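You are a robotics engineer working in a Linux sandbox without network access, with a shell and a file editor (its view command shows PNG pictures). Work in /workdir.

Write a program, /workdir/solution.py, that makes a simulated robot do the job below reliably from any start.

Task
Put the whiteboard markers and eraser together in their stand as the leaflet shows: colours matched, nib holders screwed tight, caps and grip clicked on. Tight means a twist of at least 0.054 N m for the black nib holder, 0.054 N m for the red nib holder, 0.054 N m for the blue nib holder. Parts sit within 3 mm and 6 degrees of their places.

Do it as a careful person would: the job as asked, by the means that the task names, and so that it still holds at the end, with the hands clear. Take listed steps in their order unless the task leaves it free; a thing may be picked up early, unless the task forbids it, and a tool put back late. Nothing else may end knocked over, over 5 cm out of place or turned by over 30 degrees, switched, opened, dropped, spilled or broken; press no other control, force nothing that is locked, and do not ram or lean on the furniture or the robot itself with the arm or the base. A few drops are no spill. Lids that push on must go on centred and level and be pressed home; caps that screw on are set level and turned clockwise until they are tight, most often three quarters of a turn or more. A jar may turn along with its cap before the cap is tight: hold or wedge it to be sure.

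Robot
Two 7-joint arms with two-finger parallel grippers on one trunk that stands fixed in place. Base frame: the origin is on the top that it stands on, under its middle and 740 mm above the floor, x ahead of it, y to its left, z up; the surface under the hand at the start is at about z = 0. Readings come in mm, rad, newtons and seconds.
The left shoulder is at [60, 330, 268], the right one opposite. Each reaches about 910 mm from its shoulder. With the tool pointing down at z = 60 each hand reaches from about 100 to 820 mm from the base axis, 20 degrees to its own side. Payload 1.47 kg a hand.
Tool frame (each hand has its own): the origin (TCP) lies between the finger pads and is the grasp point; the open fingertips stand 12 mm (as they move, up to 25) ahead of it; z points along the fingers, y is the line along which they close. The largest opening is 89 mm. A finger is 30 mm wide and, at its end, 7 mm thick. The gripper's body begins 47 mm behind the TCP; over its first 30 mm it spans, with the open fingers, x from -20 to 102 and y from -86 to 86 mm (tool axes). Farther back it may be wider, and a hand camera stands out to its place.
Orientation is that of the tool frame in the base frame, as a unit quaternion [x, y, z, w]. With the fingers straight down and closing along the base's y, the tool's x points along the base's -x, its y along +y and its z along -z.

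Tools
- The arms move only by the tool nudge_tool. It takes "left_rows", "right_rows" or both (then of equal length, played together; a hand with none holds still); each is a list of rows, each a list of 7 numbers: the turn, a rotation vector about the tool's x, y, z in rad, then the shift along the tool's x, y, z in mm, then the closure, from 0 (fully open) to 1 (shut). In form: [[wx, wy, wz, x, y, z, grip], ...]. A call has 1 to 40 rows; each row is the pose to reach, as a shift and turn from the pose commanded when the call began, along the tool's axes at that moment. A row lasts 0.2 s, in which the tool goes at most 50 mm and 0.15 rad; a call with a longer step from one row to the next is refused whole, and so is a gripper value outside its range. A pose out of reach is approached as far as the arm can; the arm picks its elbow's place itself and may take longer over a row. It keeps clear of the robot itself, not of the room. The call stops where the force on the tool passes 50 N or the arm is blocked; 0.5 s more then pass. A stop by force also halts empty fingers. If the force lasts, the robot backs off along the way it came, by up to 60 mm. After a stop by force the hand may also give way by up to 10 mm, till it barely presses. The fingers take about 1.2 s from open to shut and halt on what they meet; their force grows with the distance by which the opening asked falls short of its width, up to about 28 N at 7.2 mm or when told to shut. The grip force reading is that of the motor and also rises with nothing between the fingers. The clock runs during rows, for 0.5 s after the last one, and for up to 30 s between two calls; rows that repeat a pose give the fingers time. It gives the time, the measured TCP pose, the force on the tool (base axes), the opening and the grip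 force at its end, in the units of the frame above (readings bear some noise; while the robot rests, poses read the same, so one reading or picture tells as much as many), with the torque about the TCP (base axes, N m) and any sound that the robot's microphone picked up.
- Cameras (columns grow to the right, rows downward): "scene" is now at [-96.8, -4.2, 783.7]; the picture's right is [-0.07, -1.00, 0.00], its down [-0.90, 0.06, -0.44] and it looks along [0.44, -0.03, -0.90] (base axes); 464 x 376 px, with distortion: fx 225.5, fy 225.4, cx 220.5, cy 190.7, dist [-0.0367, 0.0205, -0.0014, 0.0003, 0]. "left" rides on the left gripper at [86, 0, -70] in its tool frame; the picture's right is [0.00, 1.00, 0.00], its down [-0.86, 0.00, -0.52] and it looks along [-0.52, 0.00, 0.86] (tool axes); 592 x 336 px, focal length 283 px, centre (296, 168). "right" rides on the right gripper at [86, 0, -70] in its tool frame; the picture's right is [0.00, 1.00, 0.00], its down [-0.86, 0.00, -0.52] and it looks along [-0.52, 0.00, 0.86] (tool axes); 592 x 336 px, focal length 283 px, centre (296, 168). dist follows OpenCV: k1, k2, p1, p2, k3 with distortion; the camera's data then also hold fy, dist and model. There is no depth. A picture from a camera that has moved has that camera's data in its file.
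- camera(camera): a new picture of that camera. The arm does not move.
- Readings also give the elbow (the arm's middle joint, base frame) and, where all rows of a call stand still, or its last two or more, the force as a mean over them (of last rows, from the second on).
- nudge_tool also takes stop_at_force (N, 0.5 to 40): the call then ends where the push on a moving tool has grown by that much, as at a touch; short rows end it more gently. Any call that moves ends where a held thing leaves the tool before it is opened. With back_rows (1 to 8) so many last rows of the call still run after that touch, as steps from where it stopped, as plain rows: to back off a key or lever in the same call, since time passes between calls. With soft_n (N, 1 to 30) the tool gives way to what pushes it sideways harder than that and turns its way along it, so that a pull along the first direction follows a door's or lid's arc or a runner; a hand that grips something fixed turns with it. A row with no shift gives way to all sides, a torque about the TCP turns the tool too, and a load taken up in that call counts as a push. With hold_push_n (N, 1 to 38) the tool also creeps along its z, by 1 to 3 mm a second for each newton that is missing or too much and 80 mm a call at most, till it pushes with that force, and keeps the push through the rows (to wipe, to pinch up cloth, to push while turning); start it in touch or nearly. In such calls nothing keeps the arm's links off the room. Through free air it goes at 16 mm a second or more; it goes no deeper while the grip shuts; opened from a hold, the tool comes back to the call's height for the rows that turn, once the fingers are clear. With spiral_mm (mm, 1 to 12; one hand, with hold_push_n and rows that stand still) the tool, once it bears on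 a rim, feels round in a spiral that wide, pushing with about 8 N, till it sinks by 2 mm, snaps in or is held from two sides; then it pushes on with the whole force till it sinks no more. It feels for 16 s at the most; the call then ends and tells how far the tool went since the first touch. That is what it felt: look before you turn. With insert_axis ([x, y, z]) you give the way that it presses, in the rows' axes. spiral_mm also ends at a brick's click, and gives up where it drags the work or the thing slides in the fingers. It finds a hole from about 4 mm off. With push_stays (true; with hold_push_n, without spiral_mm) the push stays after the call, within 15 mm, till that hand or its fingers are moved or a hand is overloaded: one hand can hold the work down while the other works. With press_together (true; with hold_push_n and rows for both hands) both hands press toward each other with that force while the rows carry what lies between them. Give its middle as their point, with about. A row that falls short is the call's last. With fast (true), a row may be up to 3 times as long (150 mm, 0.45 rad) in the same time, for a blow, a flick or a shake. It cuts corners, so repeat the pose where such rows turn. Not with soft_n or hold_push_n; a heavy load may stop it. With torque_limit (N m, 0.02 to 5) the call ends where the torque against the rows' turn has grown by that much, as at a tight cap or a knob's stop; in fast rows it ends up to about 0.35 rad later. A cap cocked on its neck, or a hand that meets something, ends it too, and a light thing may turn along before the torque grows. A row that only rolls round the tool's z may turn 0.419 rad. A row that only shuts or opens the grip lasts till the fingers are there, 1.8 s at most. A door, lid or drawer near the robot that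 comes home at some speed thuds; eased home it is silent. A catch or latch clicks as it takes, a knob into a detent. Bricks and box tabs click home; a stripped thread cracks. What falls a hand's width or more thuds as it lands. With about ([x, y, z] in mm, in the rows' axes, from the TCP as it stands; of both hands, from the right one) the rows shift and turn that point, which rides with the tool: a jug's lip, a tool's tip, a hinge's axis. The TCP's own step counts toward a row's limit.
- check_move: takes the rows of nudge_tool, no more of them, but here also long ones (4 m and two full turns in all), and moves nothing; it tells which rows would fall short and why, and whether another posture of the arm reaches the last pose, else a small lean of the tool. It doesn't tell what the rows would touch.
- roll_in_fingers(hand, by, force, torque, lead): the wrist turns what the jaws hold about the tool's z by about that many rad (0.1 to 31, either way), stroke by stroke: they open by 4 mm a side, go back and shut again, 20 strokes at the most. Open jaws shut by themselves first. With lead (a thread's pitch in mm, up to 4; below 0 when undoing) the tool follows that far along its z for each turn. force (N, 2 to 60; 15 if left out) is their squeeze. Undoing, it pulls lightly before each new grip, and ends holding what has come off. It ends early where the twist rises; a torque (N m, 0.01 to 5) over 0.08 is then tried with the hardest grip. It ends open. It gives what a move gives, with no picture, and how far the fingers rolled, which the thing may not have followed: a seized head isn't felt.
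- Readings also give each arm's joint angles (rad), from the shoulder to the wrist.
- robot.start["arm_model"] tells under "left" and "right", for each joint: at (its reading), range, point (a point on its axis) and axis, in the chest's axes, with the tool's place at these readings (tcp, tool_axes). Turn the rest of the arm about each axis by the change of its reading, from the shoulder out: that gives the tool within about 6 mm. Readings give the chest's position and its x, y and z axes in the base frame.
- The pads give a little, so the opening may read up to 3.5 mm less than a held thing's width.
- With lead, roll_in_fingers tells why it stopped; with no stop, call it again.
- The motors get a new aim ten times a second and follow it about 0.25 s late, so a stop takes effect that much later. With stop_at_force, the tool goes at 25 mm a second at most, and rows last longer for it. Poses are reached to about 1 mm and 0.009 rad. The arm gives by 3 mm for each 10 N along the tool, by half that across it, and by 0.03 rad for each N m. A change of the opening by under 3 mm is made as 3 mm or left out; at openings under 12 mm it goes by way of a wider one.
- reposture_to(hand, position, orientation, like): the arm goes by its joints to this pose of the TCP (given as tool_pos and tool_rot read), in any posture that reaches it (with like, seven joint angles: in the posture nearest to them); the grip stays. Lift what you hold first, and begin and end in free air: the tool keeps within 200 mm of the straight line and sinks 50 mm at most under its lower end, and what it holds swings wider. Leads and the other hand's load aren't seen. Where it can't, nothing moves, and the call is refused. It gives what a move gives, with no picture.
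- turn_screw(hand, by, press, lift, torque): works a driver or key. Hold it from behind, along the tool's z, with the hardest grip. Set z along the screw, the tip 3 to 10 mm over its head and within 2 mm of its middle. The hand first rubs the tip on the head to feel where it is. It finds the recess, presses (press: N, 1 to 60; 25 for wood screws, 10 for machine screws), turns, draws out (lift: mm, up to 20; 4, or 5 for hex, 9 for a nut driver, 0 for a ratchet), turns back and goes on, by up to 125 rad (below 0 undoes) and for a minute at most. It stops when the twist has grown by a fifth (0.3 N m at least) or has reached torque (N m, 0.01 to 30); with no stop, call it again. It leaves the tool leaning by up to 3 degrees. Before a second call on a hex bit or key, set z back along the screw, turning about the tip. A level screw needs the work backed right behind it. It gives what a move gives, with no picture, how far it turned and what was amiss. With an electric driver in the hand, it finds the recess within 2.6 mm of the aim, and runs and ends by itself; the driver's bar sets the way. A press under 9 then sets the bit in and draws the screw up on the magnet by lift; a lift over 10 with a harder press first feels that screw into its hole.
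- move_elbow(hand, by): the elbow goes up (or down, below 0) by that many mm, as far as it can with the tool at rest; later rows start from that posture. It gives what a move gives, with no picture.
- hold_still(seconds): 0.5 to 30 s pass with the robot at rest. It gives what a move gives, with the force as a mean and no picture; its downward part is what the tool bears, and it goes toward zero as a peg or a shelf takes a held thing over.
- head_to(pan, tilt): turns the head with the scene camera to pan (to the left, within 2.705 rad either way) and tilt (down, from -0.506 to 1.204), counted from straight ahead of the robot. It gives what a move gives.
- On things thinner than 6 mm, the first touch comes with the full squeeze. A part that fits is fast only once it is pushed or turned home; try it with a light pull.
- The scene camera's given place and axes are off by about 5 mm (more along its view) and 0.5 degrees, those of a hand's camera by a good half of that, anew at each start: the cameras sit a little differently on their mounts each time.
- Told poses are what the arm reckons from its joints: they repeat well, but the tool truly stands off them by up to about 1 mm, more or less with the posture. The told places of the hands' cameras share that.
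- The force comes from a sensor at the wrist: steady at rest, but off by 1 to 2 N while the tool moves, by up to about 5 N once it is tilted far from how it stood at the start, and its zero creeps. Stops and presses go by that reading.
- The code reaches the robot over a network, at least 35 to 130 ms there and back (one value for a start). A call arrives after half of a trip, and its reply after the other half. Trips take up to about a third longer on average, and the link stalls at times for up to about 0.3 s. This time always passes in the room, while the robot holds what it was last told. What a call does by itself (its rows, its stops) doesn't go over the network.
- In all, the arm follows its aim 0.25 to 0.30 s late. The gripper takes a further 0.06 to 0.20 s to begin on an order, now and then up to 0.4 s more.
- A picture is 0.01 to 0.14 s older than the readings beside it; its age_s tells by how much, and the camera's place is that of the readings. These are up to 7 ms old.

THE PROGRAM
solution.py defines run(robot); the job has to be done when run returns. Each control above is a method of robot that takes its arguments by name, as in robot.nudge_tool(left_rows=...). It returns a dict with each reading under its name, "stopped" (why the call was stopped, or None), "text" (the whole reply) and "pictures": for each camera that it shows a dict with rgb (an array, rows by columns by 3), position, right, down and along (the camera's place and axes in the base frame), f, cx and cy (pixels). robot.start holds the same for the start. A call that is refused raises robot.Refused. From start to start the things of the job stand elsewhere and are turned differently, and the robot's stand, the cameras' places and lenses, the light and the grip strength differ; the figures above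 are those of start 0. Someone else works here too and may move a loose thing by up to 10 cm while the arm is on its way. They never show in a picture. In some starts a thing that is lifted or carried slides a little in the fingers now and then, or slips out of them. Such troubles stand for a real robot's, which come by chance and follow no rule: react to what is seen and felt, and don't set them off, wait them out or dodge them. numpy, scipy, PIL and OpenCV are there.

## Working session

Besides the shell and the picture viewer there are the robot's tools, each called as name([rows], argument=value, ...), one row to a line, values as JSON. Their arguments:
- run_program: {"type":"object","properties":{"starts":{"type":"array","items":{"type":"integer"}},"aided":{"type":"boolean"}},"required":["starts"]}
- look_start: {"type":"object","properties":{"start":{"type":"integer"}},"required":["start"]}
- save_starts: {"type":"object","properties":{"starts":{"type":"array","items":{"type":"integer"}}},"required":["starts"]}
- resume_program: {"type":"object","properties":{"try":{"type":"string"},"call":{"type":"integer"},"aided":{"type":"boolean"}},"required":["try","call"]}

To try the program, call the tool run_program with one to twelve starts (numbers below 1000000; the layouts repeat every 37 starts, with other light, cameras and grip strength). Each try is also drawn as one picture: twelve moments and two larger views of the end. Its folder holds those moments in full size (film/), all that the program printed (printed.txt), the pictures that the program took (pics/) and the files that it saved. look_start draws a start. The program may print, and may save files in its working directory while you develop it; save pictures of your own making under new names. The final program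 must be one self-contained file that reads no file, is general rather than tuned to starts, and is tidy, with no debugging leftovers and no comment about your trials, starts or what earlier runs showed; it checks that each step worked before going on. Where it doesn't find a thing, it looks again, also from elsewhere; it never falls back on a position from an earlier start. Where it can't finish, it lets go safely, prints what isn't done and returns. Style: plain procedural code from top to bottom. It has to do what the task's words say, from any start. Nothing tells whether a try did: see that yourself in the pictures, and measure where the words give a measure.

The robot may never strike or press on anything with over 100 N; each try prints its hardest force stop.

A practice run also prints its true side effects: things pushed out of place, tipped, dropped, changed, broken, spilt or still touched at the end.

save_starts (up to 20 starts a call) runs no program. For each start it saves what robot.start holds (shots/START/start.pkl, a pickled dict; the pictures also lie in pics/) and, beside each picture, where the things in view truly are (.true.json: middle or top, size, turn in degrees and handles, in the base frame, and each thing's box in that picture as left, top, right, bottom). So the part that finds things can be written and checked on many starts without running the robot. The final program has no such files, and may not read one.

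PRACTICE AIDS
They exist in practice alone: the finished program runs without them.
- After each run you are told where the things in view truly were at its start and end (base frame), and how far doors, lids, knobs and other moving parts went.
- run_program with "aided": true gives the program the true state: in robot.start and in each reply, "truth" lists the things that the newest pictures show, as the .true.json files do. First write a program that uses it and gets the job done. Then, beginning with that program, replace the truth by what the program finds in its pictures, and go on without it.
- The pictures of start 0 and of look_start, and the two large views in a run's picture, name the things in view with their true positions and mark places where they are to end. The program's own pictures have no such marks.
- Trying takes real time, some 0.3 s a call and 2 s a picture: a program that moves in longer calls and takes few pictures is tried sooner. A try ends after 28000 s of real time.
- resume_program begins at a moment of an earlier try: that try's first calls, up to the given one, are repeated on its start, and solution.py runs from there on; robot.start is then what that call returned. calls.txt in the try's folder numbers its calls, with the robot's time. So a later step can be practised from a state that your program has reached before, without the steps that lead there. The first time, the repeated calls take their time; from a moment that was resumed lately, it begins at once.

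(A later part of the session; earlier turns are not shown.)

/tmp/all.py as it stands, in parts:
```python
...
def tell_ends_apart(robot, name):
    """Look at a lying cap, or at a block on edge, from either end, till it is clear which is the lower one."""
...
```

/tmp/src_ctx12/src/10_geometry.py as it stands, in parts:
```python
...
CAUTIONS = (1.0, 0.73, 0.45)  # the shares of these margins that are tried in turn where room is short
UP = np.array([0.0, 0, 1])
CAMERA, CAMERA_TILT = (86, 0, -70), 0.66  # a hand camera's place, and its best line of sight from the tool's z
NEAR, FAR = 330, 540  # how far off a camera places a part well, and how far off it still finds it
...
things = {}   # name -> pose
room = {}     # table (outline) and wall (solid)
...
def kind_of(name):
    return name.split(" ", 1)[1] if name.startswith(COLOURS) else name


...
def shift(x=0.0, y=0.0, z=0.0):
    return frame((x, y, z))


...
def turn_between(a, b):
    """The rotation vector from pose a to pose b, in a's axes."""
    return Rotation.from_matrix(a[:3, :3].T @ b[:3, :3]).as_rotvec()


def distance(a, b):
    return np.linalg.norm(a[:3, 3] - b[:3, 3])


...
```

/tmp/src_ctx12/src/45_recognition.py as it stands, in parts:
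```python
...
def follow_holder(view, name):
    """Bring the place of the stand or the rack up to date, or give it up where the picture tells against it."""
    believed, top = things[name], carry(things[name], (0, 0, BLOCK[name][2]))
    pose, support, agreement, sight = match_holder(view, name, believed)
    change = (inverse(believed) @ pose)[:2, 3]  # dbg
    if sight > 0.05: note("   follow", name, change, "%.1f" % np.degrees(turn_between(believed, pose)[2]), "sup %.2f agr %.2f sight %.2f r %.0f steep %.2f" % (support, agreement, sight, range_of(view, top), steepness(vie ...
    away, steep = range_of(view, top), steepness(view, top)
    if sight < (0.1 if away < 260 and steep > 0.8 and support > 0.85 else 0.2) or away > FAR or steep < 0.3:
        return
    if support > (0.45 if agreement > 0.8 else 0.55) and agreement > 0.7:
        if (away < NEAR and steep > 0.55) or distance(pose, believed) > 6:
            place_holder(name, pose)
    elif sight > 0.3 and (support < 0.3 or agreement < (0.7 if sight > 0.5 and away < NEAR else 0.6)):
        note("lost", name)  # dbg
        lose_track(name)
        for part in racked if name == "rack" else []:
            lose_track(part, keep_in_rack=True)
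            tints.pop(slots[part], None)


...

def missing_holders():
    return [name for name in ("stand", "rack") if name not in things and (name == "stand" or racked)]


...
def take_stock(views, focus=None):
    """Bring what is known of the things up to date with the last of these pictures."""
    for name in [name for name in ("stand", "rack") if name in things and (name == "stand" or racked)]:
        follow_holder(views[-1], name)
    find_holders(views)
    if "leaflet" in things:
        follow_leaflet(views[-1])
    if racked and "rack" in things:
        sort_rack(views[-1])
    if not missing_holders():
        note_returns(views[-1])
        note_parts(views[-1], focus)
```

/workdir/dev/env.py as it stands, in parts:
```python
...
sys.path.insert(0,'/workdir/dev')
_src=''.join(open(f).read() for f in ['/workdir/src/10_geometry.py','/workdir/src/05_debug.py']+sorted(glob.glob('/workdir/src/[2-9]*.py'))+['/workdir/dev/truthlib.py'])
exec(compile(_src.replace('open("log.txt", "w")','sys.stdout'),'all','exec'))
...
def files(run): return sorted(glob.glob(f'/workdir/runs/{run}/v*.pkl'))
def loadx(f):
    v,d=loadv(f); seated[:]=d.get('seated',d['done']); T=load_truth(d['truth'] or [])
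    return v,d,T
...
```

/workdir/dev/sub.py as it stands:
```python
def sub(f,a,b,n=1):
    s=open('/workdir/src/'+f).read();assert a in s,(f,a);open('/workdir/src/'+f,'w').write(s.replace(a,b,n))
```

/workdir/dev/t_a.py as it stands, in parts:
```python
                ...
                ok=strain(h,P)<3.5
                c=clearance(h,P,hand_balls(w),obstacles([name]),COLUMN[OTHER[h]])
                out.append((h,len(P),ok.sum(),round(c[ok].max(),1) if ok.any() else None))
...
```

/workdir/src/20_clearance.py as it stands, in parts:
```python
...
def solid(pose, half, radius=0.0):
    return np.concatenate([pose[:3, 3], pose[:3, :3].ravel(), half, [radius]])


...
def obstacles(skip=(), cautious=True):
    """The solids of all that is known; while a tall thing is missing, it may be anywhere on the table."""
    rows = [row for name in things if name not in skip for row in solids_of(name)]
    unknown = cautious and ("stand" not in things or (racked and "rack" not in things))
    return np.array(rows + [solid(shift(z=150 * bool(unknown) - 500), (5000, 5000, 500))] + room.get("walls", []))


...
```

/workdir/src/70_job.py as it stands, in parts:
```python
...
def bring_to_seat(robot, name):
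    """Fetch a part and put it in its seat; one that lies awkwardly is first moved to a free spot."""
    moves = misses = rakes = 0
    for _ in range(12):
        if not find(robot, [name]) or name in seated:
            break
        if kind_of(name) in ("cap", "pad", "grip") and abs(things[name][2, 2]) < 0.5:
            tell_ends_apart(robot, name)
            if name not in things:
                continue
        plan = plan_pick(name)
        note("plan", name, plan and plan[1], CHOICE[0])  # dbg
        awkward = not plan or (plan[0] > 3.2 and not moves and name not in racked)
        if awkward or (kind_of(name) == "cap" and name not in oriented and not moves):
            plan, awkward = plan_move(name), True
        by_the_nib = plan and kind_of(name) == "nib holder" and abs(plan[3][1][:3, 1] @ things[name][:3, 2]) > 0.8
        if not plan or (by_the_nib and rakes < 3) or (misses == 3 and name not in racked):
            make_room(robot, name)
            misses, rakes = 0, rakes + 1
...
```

```bash
cd /workdir; cat > /tmp/e.py <<'E'
exec(open('/workdir/dev/sub.py').read())
sub('10_geometry.py','''UP = np.array([0.0, 0, 1])
''','''AT_REST = 50  # an arm that near a resting posture is left as it is
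UP = np.array([0.0, 0, 1])
''')
sub('45_recognition.py','''    elif sight > 0.3 and (support < 0.3 or agreement < (0.7 if sight > 0.5 and away < NEAR else 0.6)):
''','''    elif is_needed(name) and sight > 0.3 and (support < 0.3 or agreement < (0.7 if sight > 0.5 and away < NEAR else 0.6)):
''')
sub('45_recognition.py','''def missing_holders():
    return [name for name in ("stand", "rack") if name not in things and (name == "stand" or racked)]
''','''def is_needed(holder):
    return holder == "stand" or bool(racked)


def missing_holders():
    return [name for name in ("stand", "rack") if name not in things and is_needed(name)]
''')
sub('45_recognition.py','''    for name in [name for name in ("stand", "rack") if name in things and (name == "stand" or racked)]:
''','''    for name in [name for name in ("stand", "rack") if name in things]:
''')
sub('20_clearance.py','''    unknown = cautious and ("stand" not in things or (racked and "rack" not in things))
    return np.array(rows + [solid(shift(z=150 * bool(unknown) - 500), (5000, 5000, 500))] + room.get("walls", []))''','''    unknown = cautious and bool(missing_holders())
    return np.array(rows + [solid(shift(z=150 * unknown - 500), (5000, 5000, 500))] + room.get("walls", []))''')
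sub('70_job.py','''    moves = misses = rakes = 0
''','''    moves = misses = rakes = glances = 0
''')
sub('70_job.py','''        if kind_of(name) in ("cap", "pad", "grip") and abs(things[name][2, 2]) < 0.5:
            tell_ends_apart(robot, name)
            if name not in things:
                continue
''','''        if kind_of(name) in ("cap", "pad", "grip") and abs(things[name][2, 2]) < 0.5 and glances < 2 + 2 * moves:
            tell_ends_apart(robot, name)
            if name not in things:
                glances += 1
                continue
''')
E
python3 /tmp/e.py; sed -i 's/c=clearance(h,P/c=clearances(h,P/' dev/t_a.py; dev/build.sh
cat > /tmp/t2.py <<'E'
exec(open('/workdir/dev/env.py').read())
np.set_printoptions(precision=2,suppress=True,linewidth=200)
import io,contextlib
# follow the empty rack through recorded pictures: how far does it drift?
for run in sorted(glob.glob('/workdir/runs/056_start*')):
    rack=None;out=[]
    for f in files(run.split('/')[-1]):
        v,d,T=loadx(f)
        if racked or 'rack' not in things or v['camera']=='scene': continue
        if rack is None: first=rack=things['rack']
        things['rack']=rack
        with contextlib.redirect_stdout(io.StringIO()): follow_holder(v,'rack')
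        if things['rack'] is not rack:
            rack=things['rack'];out.append('%s:%.1f/%.1f'%(f[-7:-4],distance(rack,first),np.degrees(turn_between(first,rack)[2])))
    print(run[-3:],' '.join(out)[:600])
E
time python3 /tmp/t2.py
```

```text
2342 solution.py
 369.2    follow rack [-3.87 -0.39] -0.2 sup 0.93 agr 0.99 sight 0.95 r 410 steep 0.45
 396.0    follow rack [-3.65 -0.61] -0.2 sup 0.99 agr 1.00 sight 0.99 r 428 steep 0.52
 443.9    follow rack [-0.29 -0.4 ] -0.0 sup 0.00 agr 0.45 sight 0.67 r 536 steep 0.14
 462.6    follow rack [ 1.46 -0.78] -0.5 sup 1.00 agr 1.00 sight 0.99 r 299 steep 0.71
 518.0    follow rack [-4.62  1.97] 0.4 sup 1.00 agr 1.00 sight 0.77 r 317 steep 0.70
 887.6    follow rack [ 0.05 -0.7 ] -0.1 sup 1.00 agr 1.00 sight 0.87 r 321 steep 0.69
 909.0    follow rack [1.95 1.59] -0.2 sup 1.00 agr 1.00 sight 0.99 r 309 steep 0.70
1135.1    follow rack [-0.75 -3.96] -0.4 sup 0.33 agr 0.60 sight 0.19 r 486 steep 0.16
1152.0    follow rack [ 1.77 -2.85] -0.2 sup 1.00 agr 1.00 sight 0.38 r 310 steep 0.68
1201.4    follow rack [-4.37  2.51] 0.1 sup 0.99 agr 1.00 sight 0.69 r 373 steep 0.58
1619.0    follow rack [ 1.19 -0.34] 0.1 sup 1.00 agr 1.00 sight 0.88 r 375 steep 0.56
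1620.3    follow rack [ 0.43 -0.56] 0.2 sup 1.00 agr 1.00 sight 0.89 r 379 steep 0.56
1657.4    follow rack [-2.13  1.82] 0.2 sup 0.97 agr 1.00 sight 0.36 r 422 steep 0.51
1834.2    follow rack [-0.36  0.08] 0.0 sup 0.80 agr 1.00 sight 0.10 r 269 steep 0.93
1921.4    follow rack [ 0.15 -0.45] 0.2 sup 1.00 agr 1.00 sight 0.99 r 350 steep 0.74
1964.9    follow rack [-0.35  2.32] 0.2 sup 0.93 agr 1.00 sight 0.34 r 322 steep 0.77
2026.2    follow rack [-2.88 -0.52] -0.6 sup 0.86 agr 0.80 sight 0.07 r 441 steep 0.24
2052.4    follow rack [-0.15  0.03] -0.0 sup 0.00 agr 0.41 sight 0.47 r 762 steep 0.10
2068.4    follow rack [ 1.37 -2.21] -0.1 sup 1.00 agr 1.00 sight 0.76 r 391 steep 0.66
2107.8    follow rack [-3.29 -1.12] -0.9 sup 0.95 agr 1.00 sight 0.23 r 481 steep 0.50
2109.4    follow rack [-3.99 -0.66] -0.8 sup 1.00 agr 1.00 sight 0.13 r 472 steep 0.54
2113.1    follow rack [-4.84 -3.49] 0.1 sup 0.97 agr 1.00 sight 0.88 r 795 steep 0.69
2118.3    follow rack [-3.75 -2.08] -0.0 sup 1.00 agr 1.00 sight 0.25 r 479 steep 0.50
2119.9    follow rack [-3.92 -2.43] 0.3 sup 1.00 agr 1.00 sight 0.48 r 482 steep 0.53
2141.7    follow rack [-1.63  0.25] 0.0 sup 0.97 agr 1.00 sight 0.39 r 390 steep 0.65
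2186.7    follow rack [-0.72  0.29] -0.0 sup 1.00 agr 1.00 sight 0.14 r 365 steep 0.62
2197.2    follow rack [-1.04  0.24] 0.1 sup 1.00 agr 1.00 sight 0.31 r 370 steep 0.66
2355.9    follow rack [-2.75 -0.11] 0.2 sup 1.00 agr 1.00 sight 0.99 r 336 steep 0.72
2357.5    follow rack [-2.64 -0.04] 0.2 sup 1.00 agr 1.00 sight 0.99 r 337 steep 0.76
2357.5    follow rack [-2.77 -0.14] 0.2 sup 1.00 agr 1.00 sight 0.99 r 337 steep 0.76
2357.5    follow rack [-2.71 -0.05] 0.2 sup 1.00 agr 1.00 sight 0.99 r 337 steep 0.76
2360.1    follow rack [-3.92 -1.09] 0.2 sup 1.00 agr 1.00 sight 0.87 r 453 steep 0.53
2379.5    follow rack [-0.68  0.25] 0.0 sup 1.00 agr 1.00 sight 0.65 r 399 steep 0.73
2379.5    follow rack [-0.57  0.43] -0.0 sup 1.00 agr 1.00 sight 0.65 r 400 steep 0.72
482 035:1.7/-0.5 036:3.4/-0.2 037:3.1/-0.3 038:2.4/-0.5 042:1.0/-0.7 058:1.6/-0.5
 387.9    follow rack [2.55 2.05] -0.1 sup 0.94 agr 1.00 sight 0.96 r 409 steep 0.45
 411.0    follow rack [2.32 2.65] -0.2 sup 0.99 agr 1.00 sight 0.99 r 428 steep 0.52
 463.4    follow rack [0. 0.] 0.0 sup 0.00 agr 1.00 sight 0.07 r 531 steep 0.14
 530.7    follow rack [0.66 3.19] -0.6 sup 1.00 agr 1.00 sight 0.86 r 319 steep 0.70
 754.9    follow rack [-2.46 -2.56] 0.7 sup 0.99 agr 0.97 sight 0.25 r 307 steep 0.68
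 798.1    follow rack [3.35 1.69] -0.6 sup 1.00 agr 1.00 sight 0.61 r 315 steep 0.71
1321.8    follow rack [-2.68 -3.38] 0.6 sup 1.00 agr 1.00 sight 0.90 r 386 steep 0.55
1380.7    follow rack [-2.38  1.12] 0.2 sup 0.93 agr 0.99 sight 0.30 r 424 steep 0.53
1535.6    follow rack [-2.73 -1.06] -0.8 sup 0.86 agr 1.00 sight 0.09 r 265 steep 0.93
1616.3    follow rack [-2.67 -3.23] 0.4 sup 1.00 agr 1.00 sight 0.99 r 356 steep 0.73
1656.8    follow rack [-0.12 -0.04] -0.3 sup 0.97 agr 1.00 sight 0.32 r 322 steep 0.78
1719.9    follow rack [-2.3   3.52] 0.7 sup 0.78 agr 0.80 sight 0.10 r 443 steep 0.25
1746.1    follow rack [-0.14 -0.05] -0.0 sup 0.00 agr 0.40 sight 0.47 r 764 steep 0.10
1761.9    follow rack [-2.19 -3.24] 0.5 sup 1.00 agr 1.00 sight 0.76 r 400 steep 0.65
1964.9    follow rack [ 0.16 -2.02] 0.7 sup 1.00 agr 1.00 sight 0.99 r 316 steep 0.75
1966.3    follow rack [-0.12  0.41] 0.0 sup 1.00 agr 1.00 sight 0.99 r 342 steep 0.74
1966.3    follow rack [0.08 0.5 ] 0.0 sup 0.99 agr 1.00 sight 0.99 r 342 steep 0.74
1966.3    follow rack [0.09 0.46] 0.0 sup 1.00 agr 1.00 sight 0.99 r 342 steep 0.74
1969.0    follow rack [0.3  1.58] -0.1 sup 1.00 agr 1.00 sight 0.68 r 462 steep 0.52
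1970.3    follow rack [0.26 1.51] 0.1 sup 1.00 agr 1.00 sight 0.64 r 461 steep 0.55
1970.3    follow rack [0.33 1.45] 0.0 sup 1.00 agr 1.00 sight 0.64 r 461 steep 0.55
519 038:3.3/-0.6 042:1.9/0.0 043:2.8/-0.6 055:2.7/-0.9 071:1.6/-0.1
 436.0    follow rack [0.21 1.24] 0.1 sup 1.00 agr 1.00 sight 0.54 r 348 steep 0.59
 464.5    follow rack [ 1.06 -2.73] -0.0 sup 1.00 agr 1.00 sight 0.62 r 300 steep 0.69
 484.2    follow rack [-0.79  3.78] 1.0 sup 0.89 agr 1.00 sight 0.17 r 380 steep 0.30
 542.9    follow rack [0.64 5.54] 2.3 sup 0.00 agr 0.39 sight 0.72 r 354 steep 0.22
 604.3    follow rack [-2.    2.38] -0.0 sup 1.00 agr 0.99 sight 0.21 r 436 steep 0.43
 834.9    follow rack [-1.77  1.91] 0.4 sup 1.00 agr 1.00 sight 0.16 r 486 steep 0.44
1097.7    follow rack [-0.17 -0.01] 0.0 sup 0.00 agr 0.45 sight 0.49 r 635 steep 0.15
1205.7    follow rack [-2.07  3.61] -0.6 sup 0.91 agr 0.81 sight 0.28 r 266 steep 0.29
1408.3    follow rack [3.47 2.41] 0.8 sup 0.51 agr 0.73 sight 0.99 r 559 steep 0.43
1410.0    follow rack [1.7  2.43] 1.1 sup 0.70 agr 1.00 sight 0.24 r 542 steep 0.47
1410.0    follow rack [1.3 2.5] 1.0 sup 0.70 agr 0.99 sight 0.24 r 542 steep 0.47
1410.0    follow rack [1.41 2.5 ] 1.0 sup 0.70 agr 0.99 sight 0.24 r 542 steep 0.47
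1410.0    follow rack [1.13 2.63] 1.0 sup 0.70 agr 1.00 sight 0.24 r 542 steep 0.47
701 033:2.9/-0.0
 281.6    follow rack [1.28 0.25] 0.3 sup 0.82 agr 1.00 sight 0.19 r 328 steep 0.84
 306.5    follow rack [ 1.05 -0.06] 0.9 sup 0.79 agr 0.92 sight 0.24 r 361 steep 0.87
 475.1    follow rack [ 2.26 -1.94] -1.0 sup 1.00 agr 1.00 sight 0.11 r 436 steep 0.31
 514.9    follow rack [0. 0.] 0.0 sup 0.00 agr 0.45 sight 0.24 r 509 steep 0.15
 532.4    follow rack [-0.69  1.18] -0.0 sup 1.00 agr 1.00 sight 0.99 r 379 steep 0.58
 687.5    follow rack [ 2.5  -2.05] -0.3 sup 1.00 agr 1.00 sight 0.95 r 330 steep 0.65
 688.6    follow rack [ 2.63 -2.24] -0.3 sup 1.00 agr 1.00 sight 0.96 r 333 steep 0.64
 726.5    follow rack [-2.36 -0.88] 0.3 sup 1.00 agr 1.00 sight 0.09 r 303 steep 0.74
 838.3    follow rack [0.94 1.88] -0.2 sup 1.00 agr 1.00 sight 0.99 r 404 steep 0.66
 860.1    follow rack [ 1.26 -1.86] 0.1 sup 1.00 agr 1.00 sight 0.29 r 380 steep 0.66
 892.5    follow rack [-0.09  0.05] -0.0 sup 0.00 agr 0.15 sight 0.99 r 637 steep 0.12
 906.1    follow rack [-0.62  1.41] -0.1 sup 1.00 agr 1.00 sight 0.99 r 385 steep 0.69
 929.9    follow rack [ 1.46 -2.32] 0.0 sup 1.00 agr 0.99 sight 0.64 r 361 steep 0.69
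 969.5    follow rack [-4.76  3.  ] -0.8 sup 0.86 agr 0.97 sight 0.36 r 378 steep 0.32
 983.8    follow rack [-0.9   1.32] -0.3 sup 1.00 agr 1.00 sight 0.99 r 383 steep 0.65
1041.0    follow rack [-1.79  0.19] -0.5 sup 1.00 agr 1.00 sight 0.17 r 307 steep 0.65
1056.1    follow rack [ 1.38 -1.94] -0.3 sup 1.00 agr 1.00 sight 0.82 r 370 steep 0.52
1066.0    follow rack [-0.45 -0.14] 0.4 sup 1.00 agr 0.98 sight 0.23 r 275 steep 0.88
1070.9    follow rack [ 2.54 -2.77] -0.4 sup 0.99 agr 1.00 sight 0.99 r 316 steep 0.56
1080.0    follow rack [0.14 0.15] -0.0 sup 0.98 agr 1.00 sight 0.99 r 317 steep 0.56
1112.0    follow rack [-4.56  1.88] 0.1 sup 1.00 agr 1.00 sight 0.29 r 262 steep 0.49
1124.2    follow rack [-5.04  1.8 ] 0.0 sup 1.00 agr 1.00 sight 0.45 r 281 steep 0.59
1143.7    follow rack [0.23 0.04] 0.1 sup 1.00 agr 1.00 sight 0.29 r 269 steep 0.52
1156.6    follow rack [0.57 0.52] 0.1 sup 1.00 agr 1.00 sight 0.26 r 265 steep 0.68
1172.1    follow rack [-0.01 -0.56] 0.0 sup 1.00 agr 1.00 sight 0.26 r 266 steep 0.67
1188.3    follow rack [ 4.64 -0.49] -0.1 sup 1.00 agr 1.00 sight 0.99 r 461 steep 0.52
1188.3    follow rack [ 4.67 -0.39] -0.1 sup 1.00 agr 1.00 sight 0.99 r 461 steep 0.52
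1188.3    follow rack [ 4.68 -0.37] -0.1 sup 1.00 agr 1.00 sight 0.99 r 461 steep 0.52
1188.3    follow rack [ 4.66 -0.39] -0.1 sup 1.00 agr 1.00 sight 0.99 r 461 steep 0.52
1191.9    follow rack [ 2.47 -3.07] -0.4 sup 0.97 agr 0.99 sight 0.99 r 402 steep 0.41
710 054:0.5/0.4 055:3.6/-0.0 056:3.6/-0.1 061:2.9/-0.1 065:2.2/0.1 066:2.4/0.1
 237.0    follow rack [-0.66  0.68] -0.1 sup 1.00 agr 1.00 sight 0.30 r 361 steep 0.69
 249.7    follow rack [-0.45  0.12] -0.1 sup 1.00 agr 1.00 sight 0.48 r 388 steep 0.75
 395.2    follow rack [1.48 4.61] -0.0 sup 1.00 agr 1.00 sight 0.99 r 283 steep 0.78
 557.6    follow rack [-1.5   0.45] 0.1 sup 1.00 agr 1.00 sight 0.99 r 339 steep 0.65
 669.3    follow rack [ 2.98 -4.03] 0.1 sup 0.98 agr 0.98 sight 0.99 r 369 steep 0.57
 672.2    follow rack [ 2.1  -3.09] 0.2 sup 1.00 agr 0.98 sight 0.99 r 373 steep 0.57
 712.3    follow rack [-0.79 -0.91] 0.4 sup 1.00 agr 1.00 sight 0.24 r 353 steep 0.63
 836.0    follow rack [ 1.09 -2.13] 0.1 sup 1.00 agr 0.98 sight 0.99 r 311 steep 0.84
 851.0    follow rack [-1.07  1.7 ] -0.1 sup 1.00 agr 0.98 sight 0.60 r 290 steep 0.87
 900.7    follow rack [-0.4  -3.74] -0.0 sup 1.00 agr 1.00 sight 0.98 r 354 steep 0.73
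 952.3    follow rack [-6.93  0.98] -0.9 sup 0.08 agr 0.11 sight 0.99 r 540 steep 0.18
 967.8    follow rack [-2.32 -3.75] 0.0 sup 0.95 agr 0.86 sight 0.07 r 365 steep 0.70
 981.0    follow rack [-3.28 -2.88] -0.2 sup 1.00 agr 0.99 sight 0.99 r 399 steep 0.63
1013.2    follow rack [-1.68 -2.02] 0.0 sup 1.00 agr 1.00 sight 0.31 r 242 steep 0.60
1022.6    follow rack [-0.15 -0.  ] 0.0 sup 1.00 agr 1.00 sight 0.31 r 243 steep 0.59
1133.0    follow rack [-2.73  1.59] 0.0 sup 1.00 agr 0.99 sight 0.89 r 398 steep 0.62
1134.8    follow rack [-1.98  0.75] 0.0 sup 1.00 agr 0.98 sight 0.99 r 383 steep 0.68
1134.8    follow rack [-2.05  0.55] 0.0 sup 1.00 agr 0.98 sight 0.99 r 383 steep 0.68
1134.8    follow rack [-2.09  0.64] 0.0 sup 1.00 agr 0.98 sight 0.99 r 384 steep 0.68
1134.8    follow rack [-2.04  0.55] 0.0 sup 1.00 agr 0.98 sight 0.99 r 384 steep 0.68
713 033:4.8/-0.0 045:3.6/0.1 046:4.4/0.0 053:2.2/0.1 054:2.2/0.1
 516.7    follow rack [ 1.29 -0.65] -0.1 sup 1.00 agr 1.00 sight 0.06 r 167 steep 0.47
 530.6    follow rack [0.81 0.85] 0.4 sup 1.00 agr 1.00 sight 0.46 r 233 steep 0.32
 532.7    follow rack [0.84 1.14] 0.3 sup 1.00 agr 1.00 sight 0.77 r 240 steep 0.39
 551.9    follow rack [ 4.52 -0.47] 0.2 sup 0.99 agr 1.00 sight 0.99 r 461 steep 0.43
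 553.2    follow rack [ 3.88 -0.84] 0.0 sup 0.99 agr 0.98 sight 0.99 r 465 steep 0.43
 823.1    follow rack [-0.06 -0.99] -0.2 sup 0.99 agr 1.00 sight 0.51 r 346 steep 0.39
 837.4    follow rack [ 0.54 -1.42] 0.3 sup 1.00 agr 1.00 sight 0.75 r 237 steep 0.58
 872.2    follow rack [1.27 0.01] -0.6 sup 1.00 agr 0.93 sight 0.08 r 181 steep 0.42
 929.0    follow rack [1.13 0.13] -0.4 sup 1.00 agr 1.00 sight 0.29 r 329 steep 0.67
1041.3    follow rack [0.35 0.11] 0.1 sup 1.00 agr 1.00 sight 0.35 r 450 steep 0.57
1053.7    follow rack [-1.99 -1.39] 0.1 sup 1.00 agr 1.00 sight 0.93 r 377 steep 0.59
1096.5    follow rack [-0.93  1.04] 0.3 sup 1.00 agr 1.00 sight 0.53 r 270 steep 0.54
1115.6    follow rack [-1.22  0.66] 0.4 sup 0.98 agr 1.00 sight 0.51 r 273 steep 0.54
1136.6    follow rack [-10.58  -5.72] 0.3 sup 0.24 agr 0.64 sight 0.52 r 273 steep 0.54
1201.2    follow rack [ -5.88 -15.76] 10.5 sup 0.89 agr 1.00 sight 0.72 r 271 steep 0.87
1220.8    follow rack [0.58 1.6 ] 0.2 sup 0.61 agr 0.74 sight 0.76 r 322 steep 0.59
1238.4    follow rack [ 0.65 -0.76] -0.2 sup 1.00 agr 1.00 sight 0.20 r 115 steep 0.80
1240.0    follow rack [ 0.63 -1.53] -0.3 sup 0.69 agr 0.79 sight 0.94 r 241 steep 0.80
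1241.9    follow rack [-0.26  0.63] 0.1 sup 0.99 agr 1.00 sight 0.20 r 115 steep 0.80
1243.8    follow rack [-0.19 -0.05] 0.0 sup 0.68 agr 0.79 sight 0.95 r 243 steep 0.80
1245.7    follow rack [-0.02  0.84] -0.0 sup 1.00 agr 1.00 sight 0.20 r 115 steep 0.79
1247.5    follow rack [-0.4  0.5] -0.1 sup 0.71 agr 0.79 sight 0.94 r 266 steep 0.73
1249.2    follow rack [0.52 0.56] 0.2 sup 1.00 agr 1.00 sight 0.20 r 115 steep 0.79
1251.0    follow rack [ 0.29 -0.65] 0.1 sup 0.68 agr 0.79 sight 0.95 r 247 steep 0.79
1252.9    follow rack [0.25 1.12] -0.0 sup 1.00 agr 1.00 sight 0.19 r 115 steep 0.79
1254.8    follow rack [-0.05  0.01] -0.0 sup 0.70 agr 0.79 sight 0.94 r 266 steep 0.73
1256.6    follow rack [0.33 1.53] -0.0 sup 1.00 agr 1.00 sight 0.20 r 116 steep 0.78
1258.4    follow rack [0.92 0.46] -0.1 sup 0.71 agr 0.81 sight 0.93 r 257 steep 0.76
1260.2    follow rack [-0.48  0.58] 0.2 sup 1.00 agr 1.00 sight 0.19 r 114 steep 0.79
1263.6    follow rack [-0.98 -0.53] 0.1 sup 0.68 agr 0.79 sight 0.99 r 280 steep 0.69
1265.4    follow rack [0.27 1.17] -0.1 sup 1.00 agr 1.00 sight 0.20 r 116 steep 0.78
1267.2    follow rack [0.1  0.27] 0.0 sup 0.71 agr 0.79 sight 0.94 r 263 steep 0.74
1269.0    follow rack [0.13 1.43] -0.0 sup 1.00 agr 1.00 sight 0.19 r 115 steep 0.79
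1270.8    follow rack [ 0.35 -0.26] 0.0 sup 0.71 agr 0.79 sight 0.93 r 265 steep 0.74
1272.6    follow rack [-0.28  1.26] -0.0 sup 1.00 agr 1.00 sight 0.18 r 114 steep 0.79
1274.5    follow rack [0.19 0.39] 0.0 sup 0.67 agr 0.79 sight 0.97 r 241 steep 0.81
1276.4    follow rack [-0.11  0.86] -0.1 sup 0.99 agr 1.00 sight 0.19 r 114 steep 0.80
1278.5    follow rack [-0.28 -0.12] -0.1 sup 0.71 agr 0.79 sight 0.93 r 257 steep 0.76
1280.3    follow rack [0.55 1.27] -0.0 sup 0.99 agr 1.00 sight 0.20 r 115 steep 0.79
1375.1    follow rack [-1.47 -1.15] 0.1 sup 0.68 agr 0.80 sight 0.99 r 400 steep 0.62
1531.9    follow rack [-1.84  1.2 ] 0.3 sup 1.00 agr 0.99 sight 0.63 r 506 steep 0.49
1565.0    follow rack [-0.03  0.96] 0.1 sup 0.99 agr 1.00 sight 0.20 r 114 steep 0.79
1566.6    follow rack [-0.39  0.07] 0.1 sup 0.71 agr 0.79 sight 0.93 r 255 steep 0.76
1568.4    follow rack [0.04 0.88] 0.0 sup 1.00 agr 1.00 sight 0.20 r 115 steep 0.78
1570.2    follow rack [ 0.4 -0.9] -0.0 sup 0.67 agr 0.79 sight 0.96 r 237 steep 0.82
1571.9    follow rack [-0.66  1.41] 0.1 sup 0.99 agr 1.00 sight 0.20 r 115 steep 0.78
1575.9    follow rack [ 0.19 -1.92] -0.1 sup 0.71 agr 0.79 sight 0.95 r 272 steep 0.72
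1577.8    follow rack [0.34 1.59] -0.1 sup 1.00 agr 1.00 sight 0.19 r 114 steep 0.79
1579.5    follow rack [-0.23  0.32] -0.0 sup 0.70 agr 0.79 sight 0.96 r 273 steep 0.71
1581.2    follow rack [0.49 1.08] -0.1 sup 0.99 agr 1.00 sight 0.20 r 116 steep 0.78
1582.9    follow rack [-0.29 -1.05] -0.0 sup 0.71 agr 0.79 sight 0.94 r 264 steep 0.74
1584.6    follow rack [0.61 1.05] 0.1 sup 0.99 agr 1.00 sight 0.20 r 115 steep 0.79
1586.5    follow rack [-0.61 -0.85] 0.0 sup 0.70 agr 0.79 sight 0.95 r 274 steep 0.71
1588.3    follow rack [0.27 1.03] -0.0 sup 0.99 agr 1.00 sight 0.20 r 115 steep 0.78
1590.1    follow rack [-0.1  -1.09] 0.0 sup 0.71 agr 0.79 sight 0.95 r 272 steep 0.71
1591.7    follow rack [0.4  1.09] -0.1 sup 1.00 agr 1.00 sight 0.21 r 116 steep 0.77
1593.5    follow rack [-1.08 -1.18] -0.1 sup 0.70 agr 0.79 sight 0.95 r 270 steep 0.72
1595.2    follow rack [1.   1.12] 0.1 sup 0.99 agr 1.00 sight 0.21 r 116 steep 0.78
1596.9    follow rack [-0.27 -1.41] 0.1 sup 0.70 agr 0.79 sight 0.93 r 251 steep 0.78
1598.7    follow rack [0.18 1.27] 0.0 sup 1.00 agr 1.00 sight 0.19 r 113 steep 0.79
1600.4    follow rack [0.25 0.32] 0.0 sup 0.69 agr 0.79 sight 0.94 r 244 steep 0.79
1602.1    follow rack [-0.2   1.02] -0.0 sup 0.99 agr 1.00 sight 0.19 r 115 steep 0.78
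1603.8    follow rack [-0.43 -0.42] -0.1 sup 0.70 agr 0.79 sight 0.95 r 270 steep 0.72
1605.7    follow rack [0.45 1.65] 0.1 sup 0.99 agr 1.00 sight 0.20 r 115 steep 0.78
1656.5    follow rack [-0.03  0.63] 0.2 sup 0.99 agr 1.00 sight 0.11 r 207 steep 0.76
1664.4    follow rack [-6.37 -0.47] 0.9 sup 0.64 agr 0.80 sight 0.14 r 537 steep 0.22
1673.8    follow rack [-6.66  0.26] 1.2 sup 0.56 agr 0.75 sight 0.16 r 537 steep 0.22
1711.1    follow rack [-0.41 -0.34] -0.1 sup 0.56 agr 0.81 sight 0.43 r 310 steep 0.56
1735.0    follow rack [0.41 0.28] 0.1 sup 0.68 agr 0.79 sight 0.99 r 280 steep 0.69
1736.8    follow rack [0.39 1.59] 0.1 sup 0.99 agr 1.00 sight 0.18 r 116 steep 0.79
1738.7    follow rack [0.52 0.62] 0.1 sup 0.69 agr 0.79 sight 0.94 r 242 steep 0.80
1740.6    follow rack [-0.26  1.05] 0.1 sup 0.99 agr 1.00 sight 0.19 r 113 steep 0.80
1742.4    follow rack [-0.59 -0.29] 0.0 sup 0.71 agr 0.79 sight 0.93 r 256 steep 0.76
1744.3    follow rack [0.51 1.29] 0.0 sup 1.00 agr 1.00 sight 0.19 r 114 steep 0.79
1746.2    follow rack [-0.15  0.1 ] 0.1 sup 0.68 agr 0.79 sight 0.98 r 279 steep 0.70
1748.0    follow rack [0.54 1.04] -0.1 sup 0.99 agr 1.00 sight 0.20 r 115 steep 0.79
1750.5    follow rack [0.67 0.08] -0.1 sup 0.65 agr 0.79 sight 1.00 r 234 steep 0.83
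1787.7    follow rack [-1.69  1.32] 0.2 sup 1.00 agr 1.00 sight 0.09 r 109 steep 0.80
1806.3    follow rack [-0.02  1.08] -0.0 sup 0.63 agr 0.79 sight 0.94 r 251 steep 0.77
1820.3    follow rack [-0.65  0.26] 0.0 sup 0.99 agr 1.00 sight 0.18 r 114 steep 0.79
1822.0    follow rack [-0.57 -0.66] -0.1 sup 0.66 agr 0.79 sight 0.98 r 234 steep 0.83
1823.8    follow rack [0.11 0.97] -0.0 sup 1.00 agr 1.00 sight 0.19 r 116 steep 0.78
1825.6    follow rack [ 0.58 -0.33] -0.0 sup 0.71 agr 0.79 sight 0.92 r 253 steep 0.76
1827.4    follow rack [-0.41  1.19] 0.0 sup 1.00 agr 1.00 sight 0.18 r 115 steep 0.78
1830.6    follow rack [-1.06 -0.31] -0.0 sup 0.68 agr 0.79 sight 0.99 r 281 steep 0.69
1832.3    follow rack [0.65 1.32] 0.1 sup 0.99 agr 1.00 sight 0.19 r 116 steep 0.78
1834.1    follow rack [ 0.56 -0.07] 0.0 sup 0.69 agr 0.79 sight 0.94 r 247 steep 0.79
1835.8    follow rack [0.04 1.64] 0.0 sup 1.00 agr 1.00 sight 0.18 r 115 steep 0.79
1838.5    follow rack [-0.13  0.41] -0.0 sup 0.72 agr 0.89 sight 0.92 r 259 steep 0.75
1840.2    follow rack [-0.03  1.16] 0.1 sup 1.00 agr 1.00 sight 0.18 r 113 steep 0.79
1840.2    follow rack [0.23 1.06] 0.1 sup 1.00 agr 1.00 sight 0.19 r 114 steep 0.79
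1855.0    follow rack [ 0. -0.] 0.0 sup 0.00 agr 0.63 sight 0.16 r 547 steep 0.43
1856.5    follow rack [ 0. -0.] 0.0 sup 0.00 agr 1.00 sight 0.06 r 543 steep 0.47
1856.5    follow rack [ 0. -0.] 0.0 sup 0.00 agr 1.00 sight 0.06 r 543 steep 0.47
1859.0    follow rack [-2.38  0.26] 0.2 sup 0.87 agr 0.88 sight 0.77 r 461 steep 0.52
1859.0    follow rack [-2.47  0.25] 0.3 sup 0.88 agr 0.88 sight 0.76 r 461 steep 0.52
716 042:1.5/0.3 045:2.1/-0.1 056:17.5/10.4 057:15.9/10.7 059:17.0/10.4 061:17.1/10.4 063:16.8/10.3 065:17.3/10.4 067:17.3/10.4 069:16.6/10.3 071:17.4/10.4 073:17.1/10.5 075:17.2/10.5 077:16.8/10.5 079:17.0/10.3 092:17.1/10.4 093:16.3/10.5 094:17.0/10.4 095:15.9/10.5 096:17.6/10.5 098:17.4/10.5 099:16.2/10.4 100:17.3/10.4 101:16.1/10.4 102:17.1/10.4 103:16.0/10.4 104:17.1/10.4 105:15.9/10.3 106:17.4/10.3 107:16.0/10.4 108:17.4/10.4 110:17.0/10.4 112:17.6/10.4 121:18.1/10.2 122:17.6/10.3 124:16.9/10.4 126:17.4/10.4 128:17.3/10.5 130:17.0/10.4 133:16.0/10.3 135:16.8/10.3 137:16.9/10.2 139:17.6/10.2 1
 228.2    follow rack [-1.9  -1.01] -0.1 sup 1.00 agr 1.00 sight 0.43 r 427 steep 0.59
 241.2    follow rack [-1.6  -0.91] -0.1 sup 0.98 agr 1.00 sight 0.76 r 451 steep 0.64
 423.6    follow rack [ 1.87 -2.62] -0.4 sup 0.38 agr 0.64 sight 0.54 r 510 steep 0.21
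 780.9    follow rack [ 4.   -1.53] 0.5 sup 1.00 agr 1.00 sight 0.65 r 523 steep 0.50
 806.5    follow rack [-1.52 -2.26] 0.3 sup 1.00 agr 1.00 sight 0.65 r 547 steep 0.45
 925.5    follow rack [-0.44  0.12] 0.0 sup 0.00 agr 0.44 sight 0.56 r 743 steep 0.10
 954.0    follow rack [-2.19 -0.04] -0.1 sup 1.00 agr 1.00 sight 0.99 r 447 steep 0.56
 972.7    follow rack [-1.88 -2.19] 0.2 sup 0.96 agr 1.00 sight 0.31 r 385 steep 0.36
 981.2    follow rack [-2.53 -2.5 ] 0.1 sup 0.98 agr 0.95 sight 0.35 r 385 steep 0.36
720 
 249.5    follow rack [-0.17  0.64] -0.1 sup 0.84 agr 0.79 sight 0.31 r 306 steep 0.89
 262.3    follow rack [ 0.07 -0.18] 0.0 sup 0.80 agr 0.82 sight 0.42 r 341 steep 0.91
 339.7    follow rack [-1.62 -1.76] 0.1 sup 1.00 agr 1.00 sight 0.73 r 409 steep 0.54
 442.8    follow rack [0. 0.] 0.0 sup 0.00 agr 0.65 sight 0.08 r 586 steep 0.17
 503.5    follow rack [-2.1  -0.06] 0.0 sup 1.00 agr 1.00 sight 0.88 r 359 steep 0.62
 593.8    follow rack [-1.37 -0.31] -0.2 sup 0.00 agr 0.38 sight 0.96 r 700 steep 0.11
 609.6    follow rack [ 0.29 -0.  ] 0.1 sup 1.00 agr 1.00 sight 0.99 r 306 steep 0.70
 651.0    follow rack [-2.02 -0.07] -0.0 sup 1.00 agr 1.00 sight 0.99 r 324 steep 0.68
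 765.4    follow rack [ 1.9  -0.36] -0.0 sup 1.00 agr 1.00 sight 0.60 r 371 steep 0.68
 779.9    follow rack [0.33 0.89] -0.0 sup 1.00 agr 1.00 sight 0.99 r 394 steep 0.64
 819.2    follow rack [1.29 0.06] 0.0 sup 0.98 agr 1.00 sight 0.99 r 346 steep 0.75
 832.3    follow rack [0.69 0.44] -0.0 sup 0.96 agr 1.00 sight 0.72 r 341 steep 0.74
 869.7    follow rack [ 1.89 -0.02] -0.0 sup 0.99 agr 1.00 sight 0.99 r 329 steep 0.79
 881.9    follow rack [-1.21  0.47] 0.0 sup 0.92 agr 0.96 sight 0.68 r 310 steep 0.81
 921.2    follow rack [ 1.15 -2.14] 0.0 sup 1.00 agr 1.00 sight 0.44 r 229 steep 0.54
 939.2    follow rack [ 1.28 -2.17] 0.0 sup 1.00 agr 1.00 sight 0.65 r 252 steep 0.64
 958.9    follow rack [-0.02 -0.  ] -0.0 sup 1.00 agr 1.00 sight 0.50 r 236 steep 0.58
 972.8    follow rack [-0.06  0.23] -0.0 sup 0.99 agr 1.00 sight 0.66 r 259 steep 0.68
 991.5    follow rack [-0.   -0.47] 0.0 sup 0.99 agr 1.00 sight 0.67 r 259 steep 0.68
1000.3    follow rack [-1.58  0.03] -0.1 sup 1.00 agr 1.00 sight 0.99 r 368 steep 0.45
724 023:0.7/-0.1 032:0.6/-0.0 033:2.0/-0.1 044:0.5/-0.1 045:1.6/-0.1 049:1.2/-0.0 052:1.2/-0.0 053:0.9/-0.0 054:1.4/-0.0
 211.6    follow rack [-2.3   1.26] 0.2 sup 1.00 agr 1.00 sight 0.94 r 414 steep 0.54
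 223.3    follow rack [-2.24  1.23] 0.1 sup 1.00 agr 1.00 sight 0.99 r 435 steep 0.60
 256.7    follow rack [2.01 3.46] 0.4 sup 1.00 agr 1.00 sight 0.99 r 304 steep 0.71
 400.2    follow rack [ 0.69 -1.74] -0.1 sup 1.00 agr 1.00 sight 0.99 r 348 steep 0.58
 439.5    follow rack [-1.69 -1.36] 0.2 sup 1.00 agr 1.00 sight 0.57 r 305 steep 0.71
 560.6    follow rack [ 1.79 -1.37] -0.3 sup 1.00 agr 1.00 sight 0.99 r 384 steep 0.56
 610.8    follow rack [0.64 0.22] 0.0 sup 1.00 agr 1.00 sight 0.10 r 334 steep 0.65
 720.0    follow rack [0. 0.] 0.0 sup 0.00 agr 0.91 sight 0.06 r 665 steep 0.14
 723.7    follow rack [1.13 0.15] 0.2 sup 0.00 agr 0.53 sight 0.46 r 641 steep 0.13
 749.6    follow rack [ 7.82 -5.22] -0.9 sup 0.00 agr 0.31 sight 0.38 r 564 steep 0.14
 775.6    follow rack [-2.03  0.2 ] -0.3 sup 1.00 agr 1.00 sight 0.67 r 345 steep 0.73
 802.9    follow rack [-4.14 -2.91] -1.5 sup 0.68 agr 0.94 sight 0.24 r 406 steep 0.23
 818.6    follow rack [2.74 1.14] -0.1 sup 1.00 agr 1.00 sight 0.99 r 357 steep 0.71
 873.2    follow rack [ 0.52 -0.18] -0.0 sup 0.07 agr 0.37 sight 0.21 r 670 steep 0.11
 890.4    follow rack [2.93 1.26] -0.1 sup 1.00 agr 0.99 sight 0.99 r 390 steep 0.67
 944.1    follow rack [-1.31 -0.8 ] 0.2 sup 0.75 agr 0.93 sight 0.09 r 449 steep 0.28
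1030.5    follow rack [-1.39  0.29] 0.2 sup 0.70 agr 0.78 sight 0.52 r 470 steep 0.31
1079.5    follow rack [-3.09 -4.16] -0.5 sup 1.00 agr 0.96 sight 0.05 r 436 steep 0.39
1102.4    follow rack [-3.27 -4.1 ] -0.5 sup 0.88 agr 0.96 sight 0.05 r 437 steep 0.40
1117.0    follow rack [-2.03 -2.57] -0.5 sup 1.00 agr 1.00 sight 0.99 r 343 steep 0.71
1119.1    follow rack [-1.99 -2.15] -0.6 sup 1.00 agr 1.00 sight 0.99 r 350 steep 0.74
1119.1    follow rack [-1.98 -2.19] -0.6 sup 1.00 agr 1.00 sight 0.99 r 350 steep 0.74
1119.1    follow rack [-1.95 -2.08] -0.6 sup 1.00 agr 1.00 sight 0.99 r 350 steep 0.74
1122.1    follow rack [-3.22 -1.53] -0.7 sup 1.00 agr 1.00 sight 0.69 r 449 steep 0.54
1122.1    follow rack [-3.42 -1.53] -0.4 sup 1.00 agr 1.00 sight 0.66 r 449 steep 0.54
728 027:4.0/0.4 031:2.1/0.6
 333.8    follow rack [ 3.35 -0.33] 0.3 sup 1.00 agr 1.00 sight 0.25 r 437 steep 0.43
 866.4    follow rack [0. 0.] 0.0 sup 0.00 agr 0.68 sight 0.06 r 649 steep 0.14
 870.1    follow rack [0.78 3.38] 1.2 sup 0.03 agr 0.56 sight 0.88 r 643 steep 0.15
 972.9    follow rack [-0.08  0.01] -0.0 sup 0.00 agr 0.40 sight 0.99 r 509 steep 0.15
 987.6    follow rack [1.36 0.58] -0.0 sup 1.00 agr 0.91 sight 0.06 r 497 steep 0.52
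1253.2    follow rack [6.87 3.89] -0.4 sup 0.89 agr 0.95 sight 0.99 r 570 steep 0.42
1254.9    follow rack [5.97 3.01] -0.3 sup 0.97 agr 0.98 sight 0.99 r 568 steep 0.45
1254.9    follow rack [5.87 2.88] -0.3 sup 0.96 agr 0.98 sight 0.99 r 568 steep 0.45
1254.9    follow rack [5.98 3.  ] -0.3 sup 0.96 agr 0.97 sight 0.99 r 568 steep 0.45
738 
real	0m56.373s
user	0m47.097s
sys	0m0.550s
```

```bash
cd /workdir; rm -rf /tmp/src_ctx13; cp -r src /tmp/src_ctx13; df -h /workdir | tail -1; du -sh runs
```

```text
/dev/vda        252G  5.3G   76G   7% /
3.5G	runs
```

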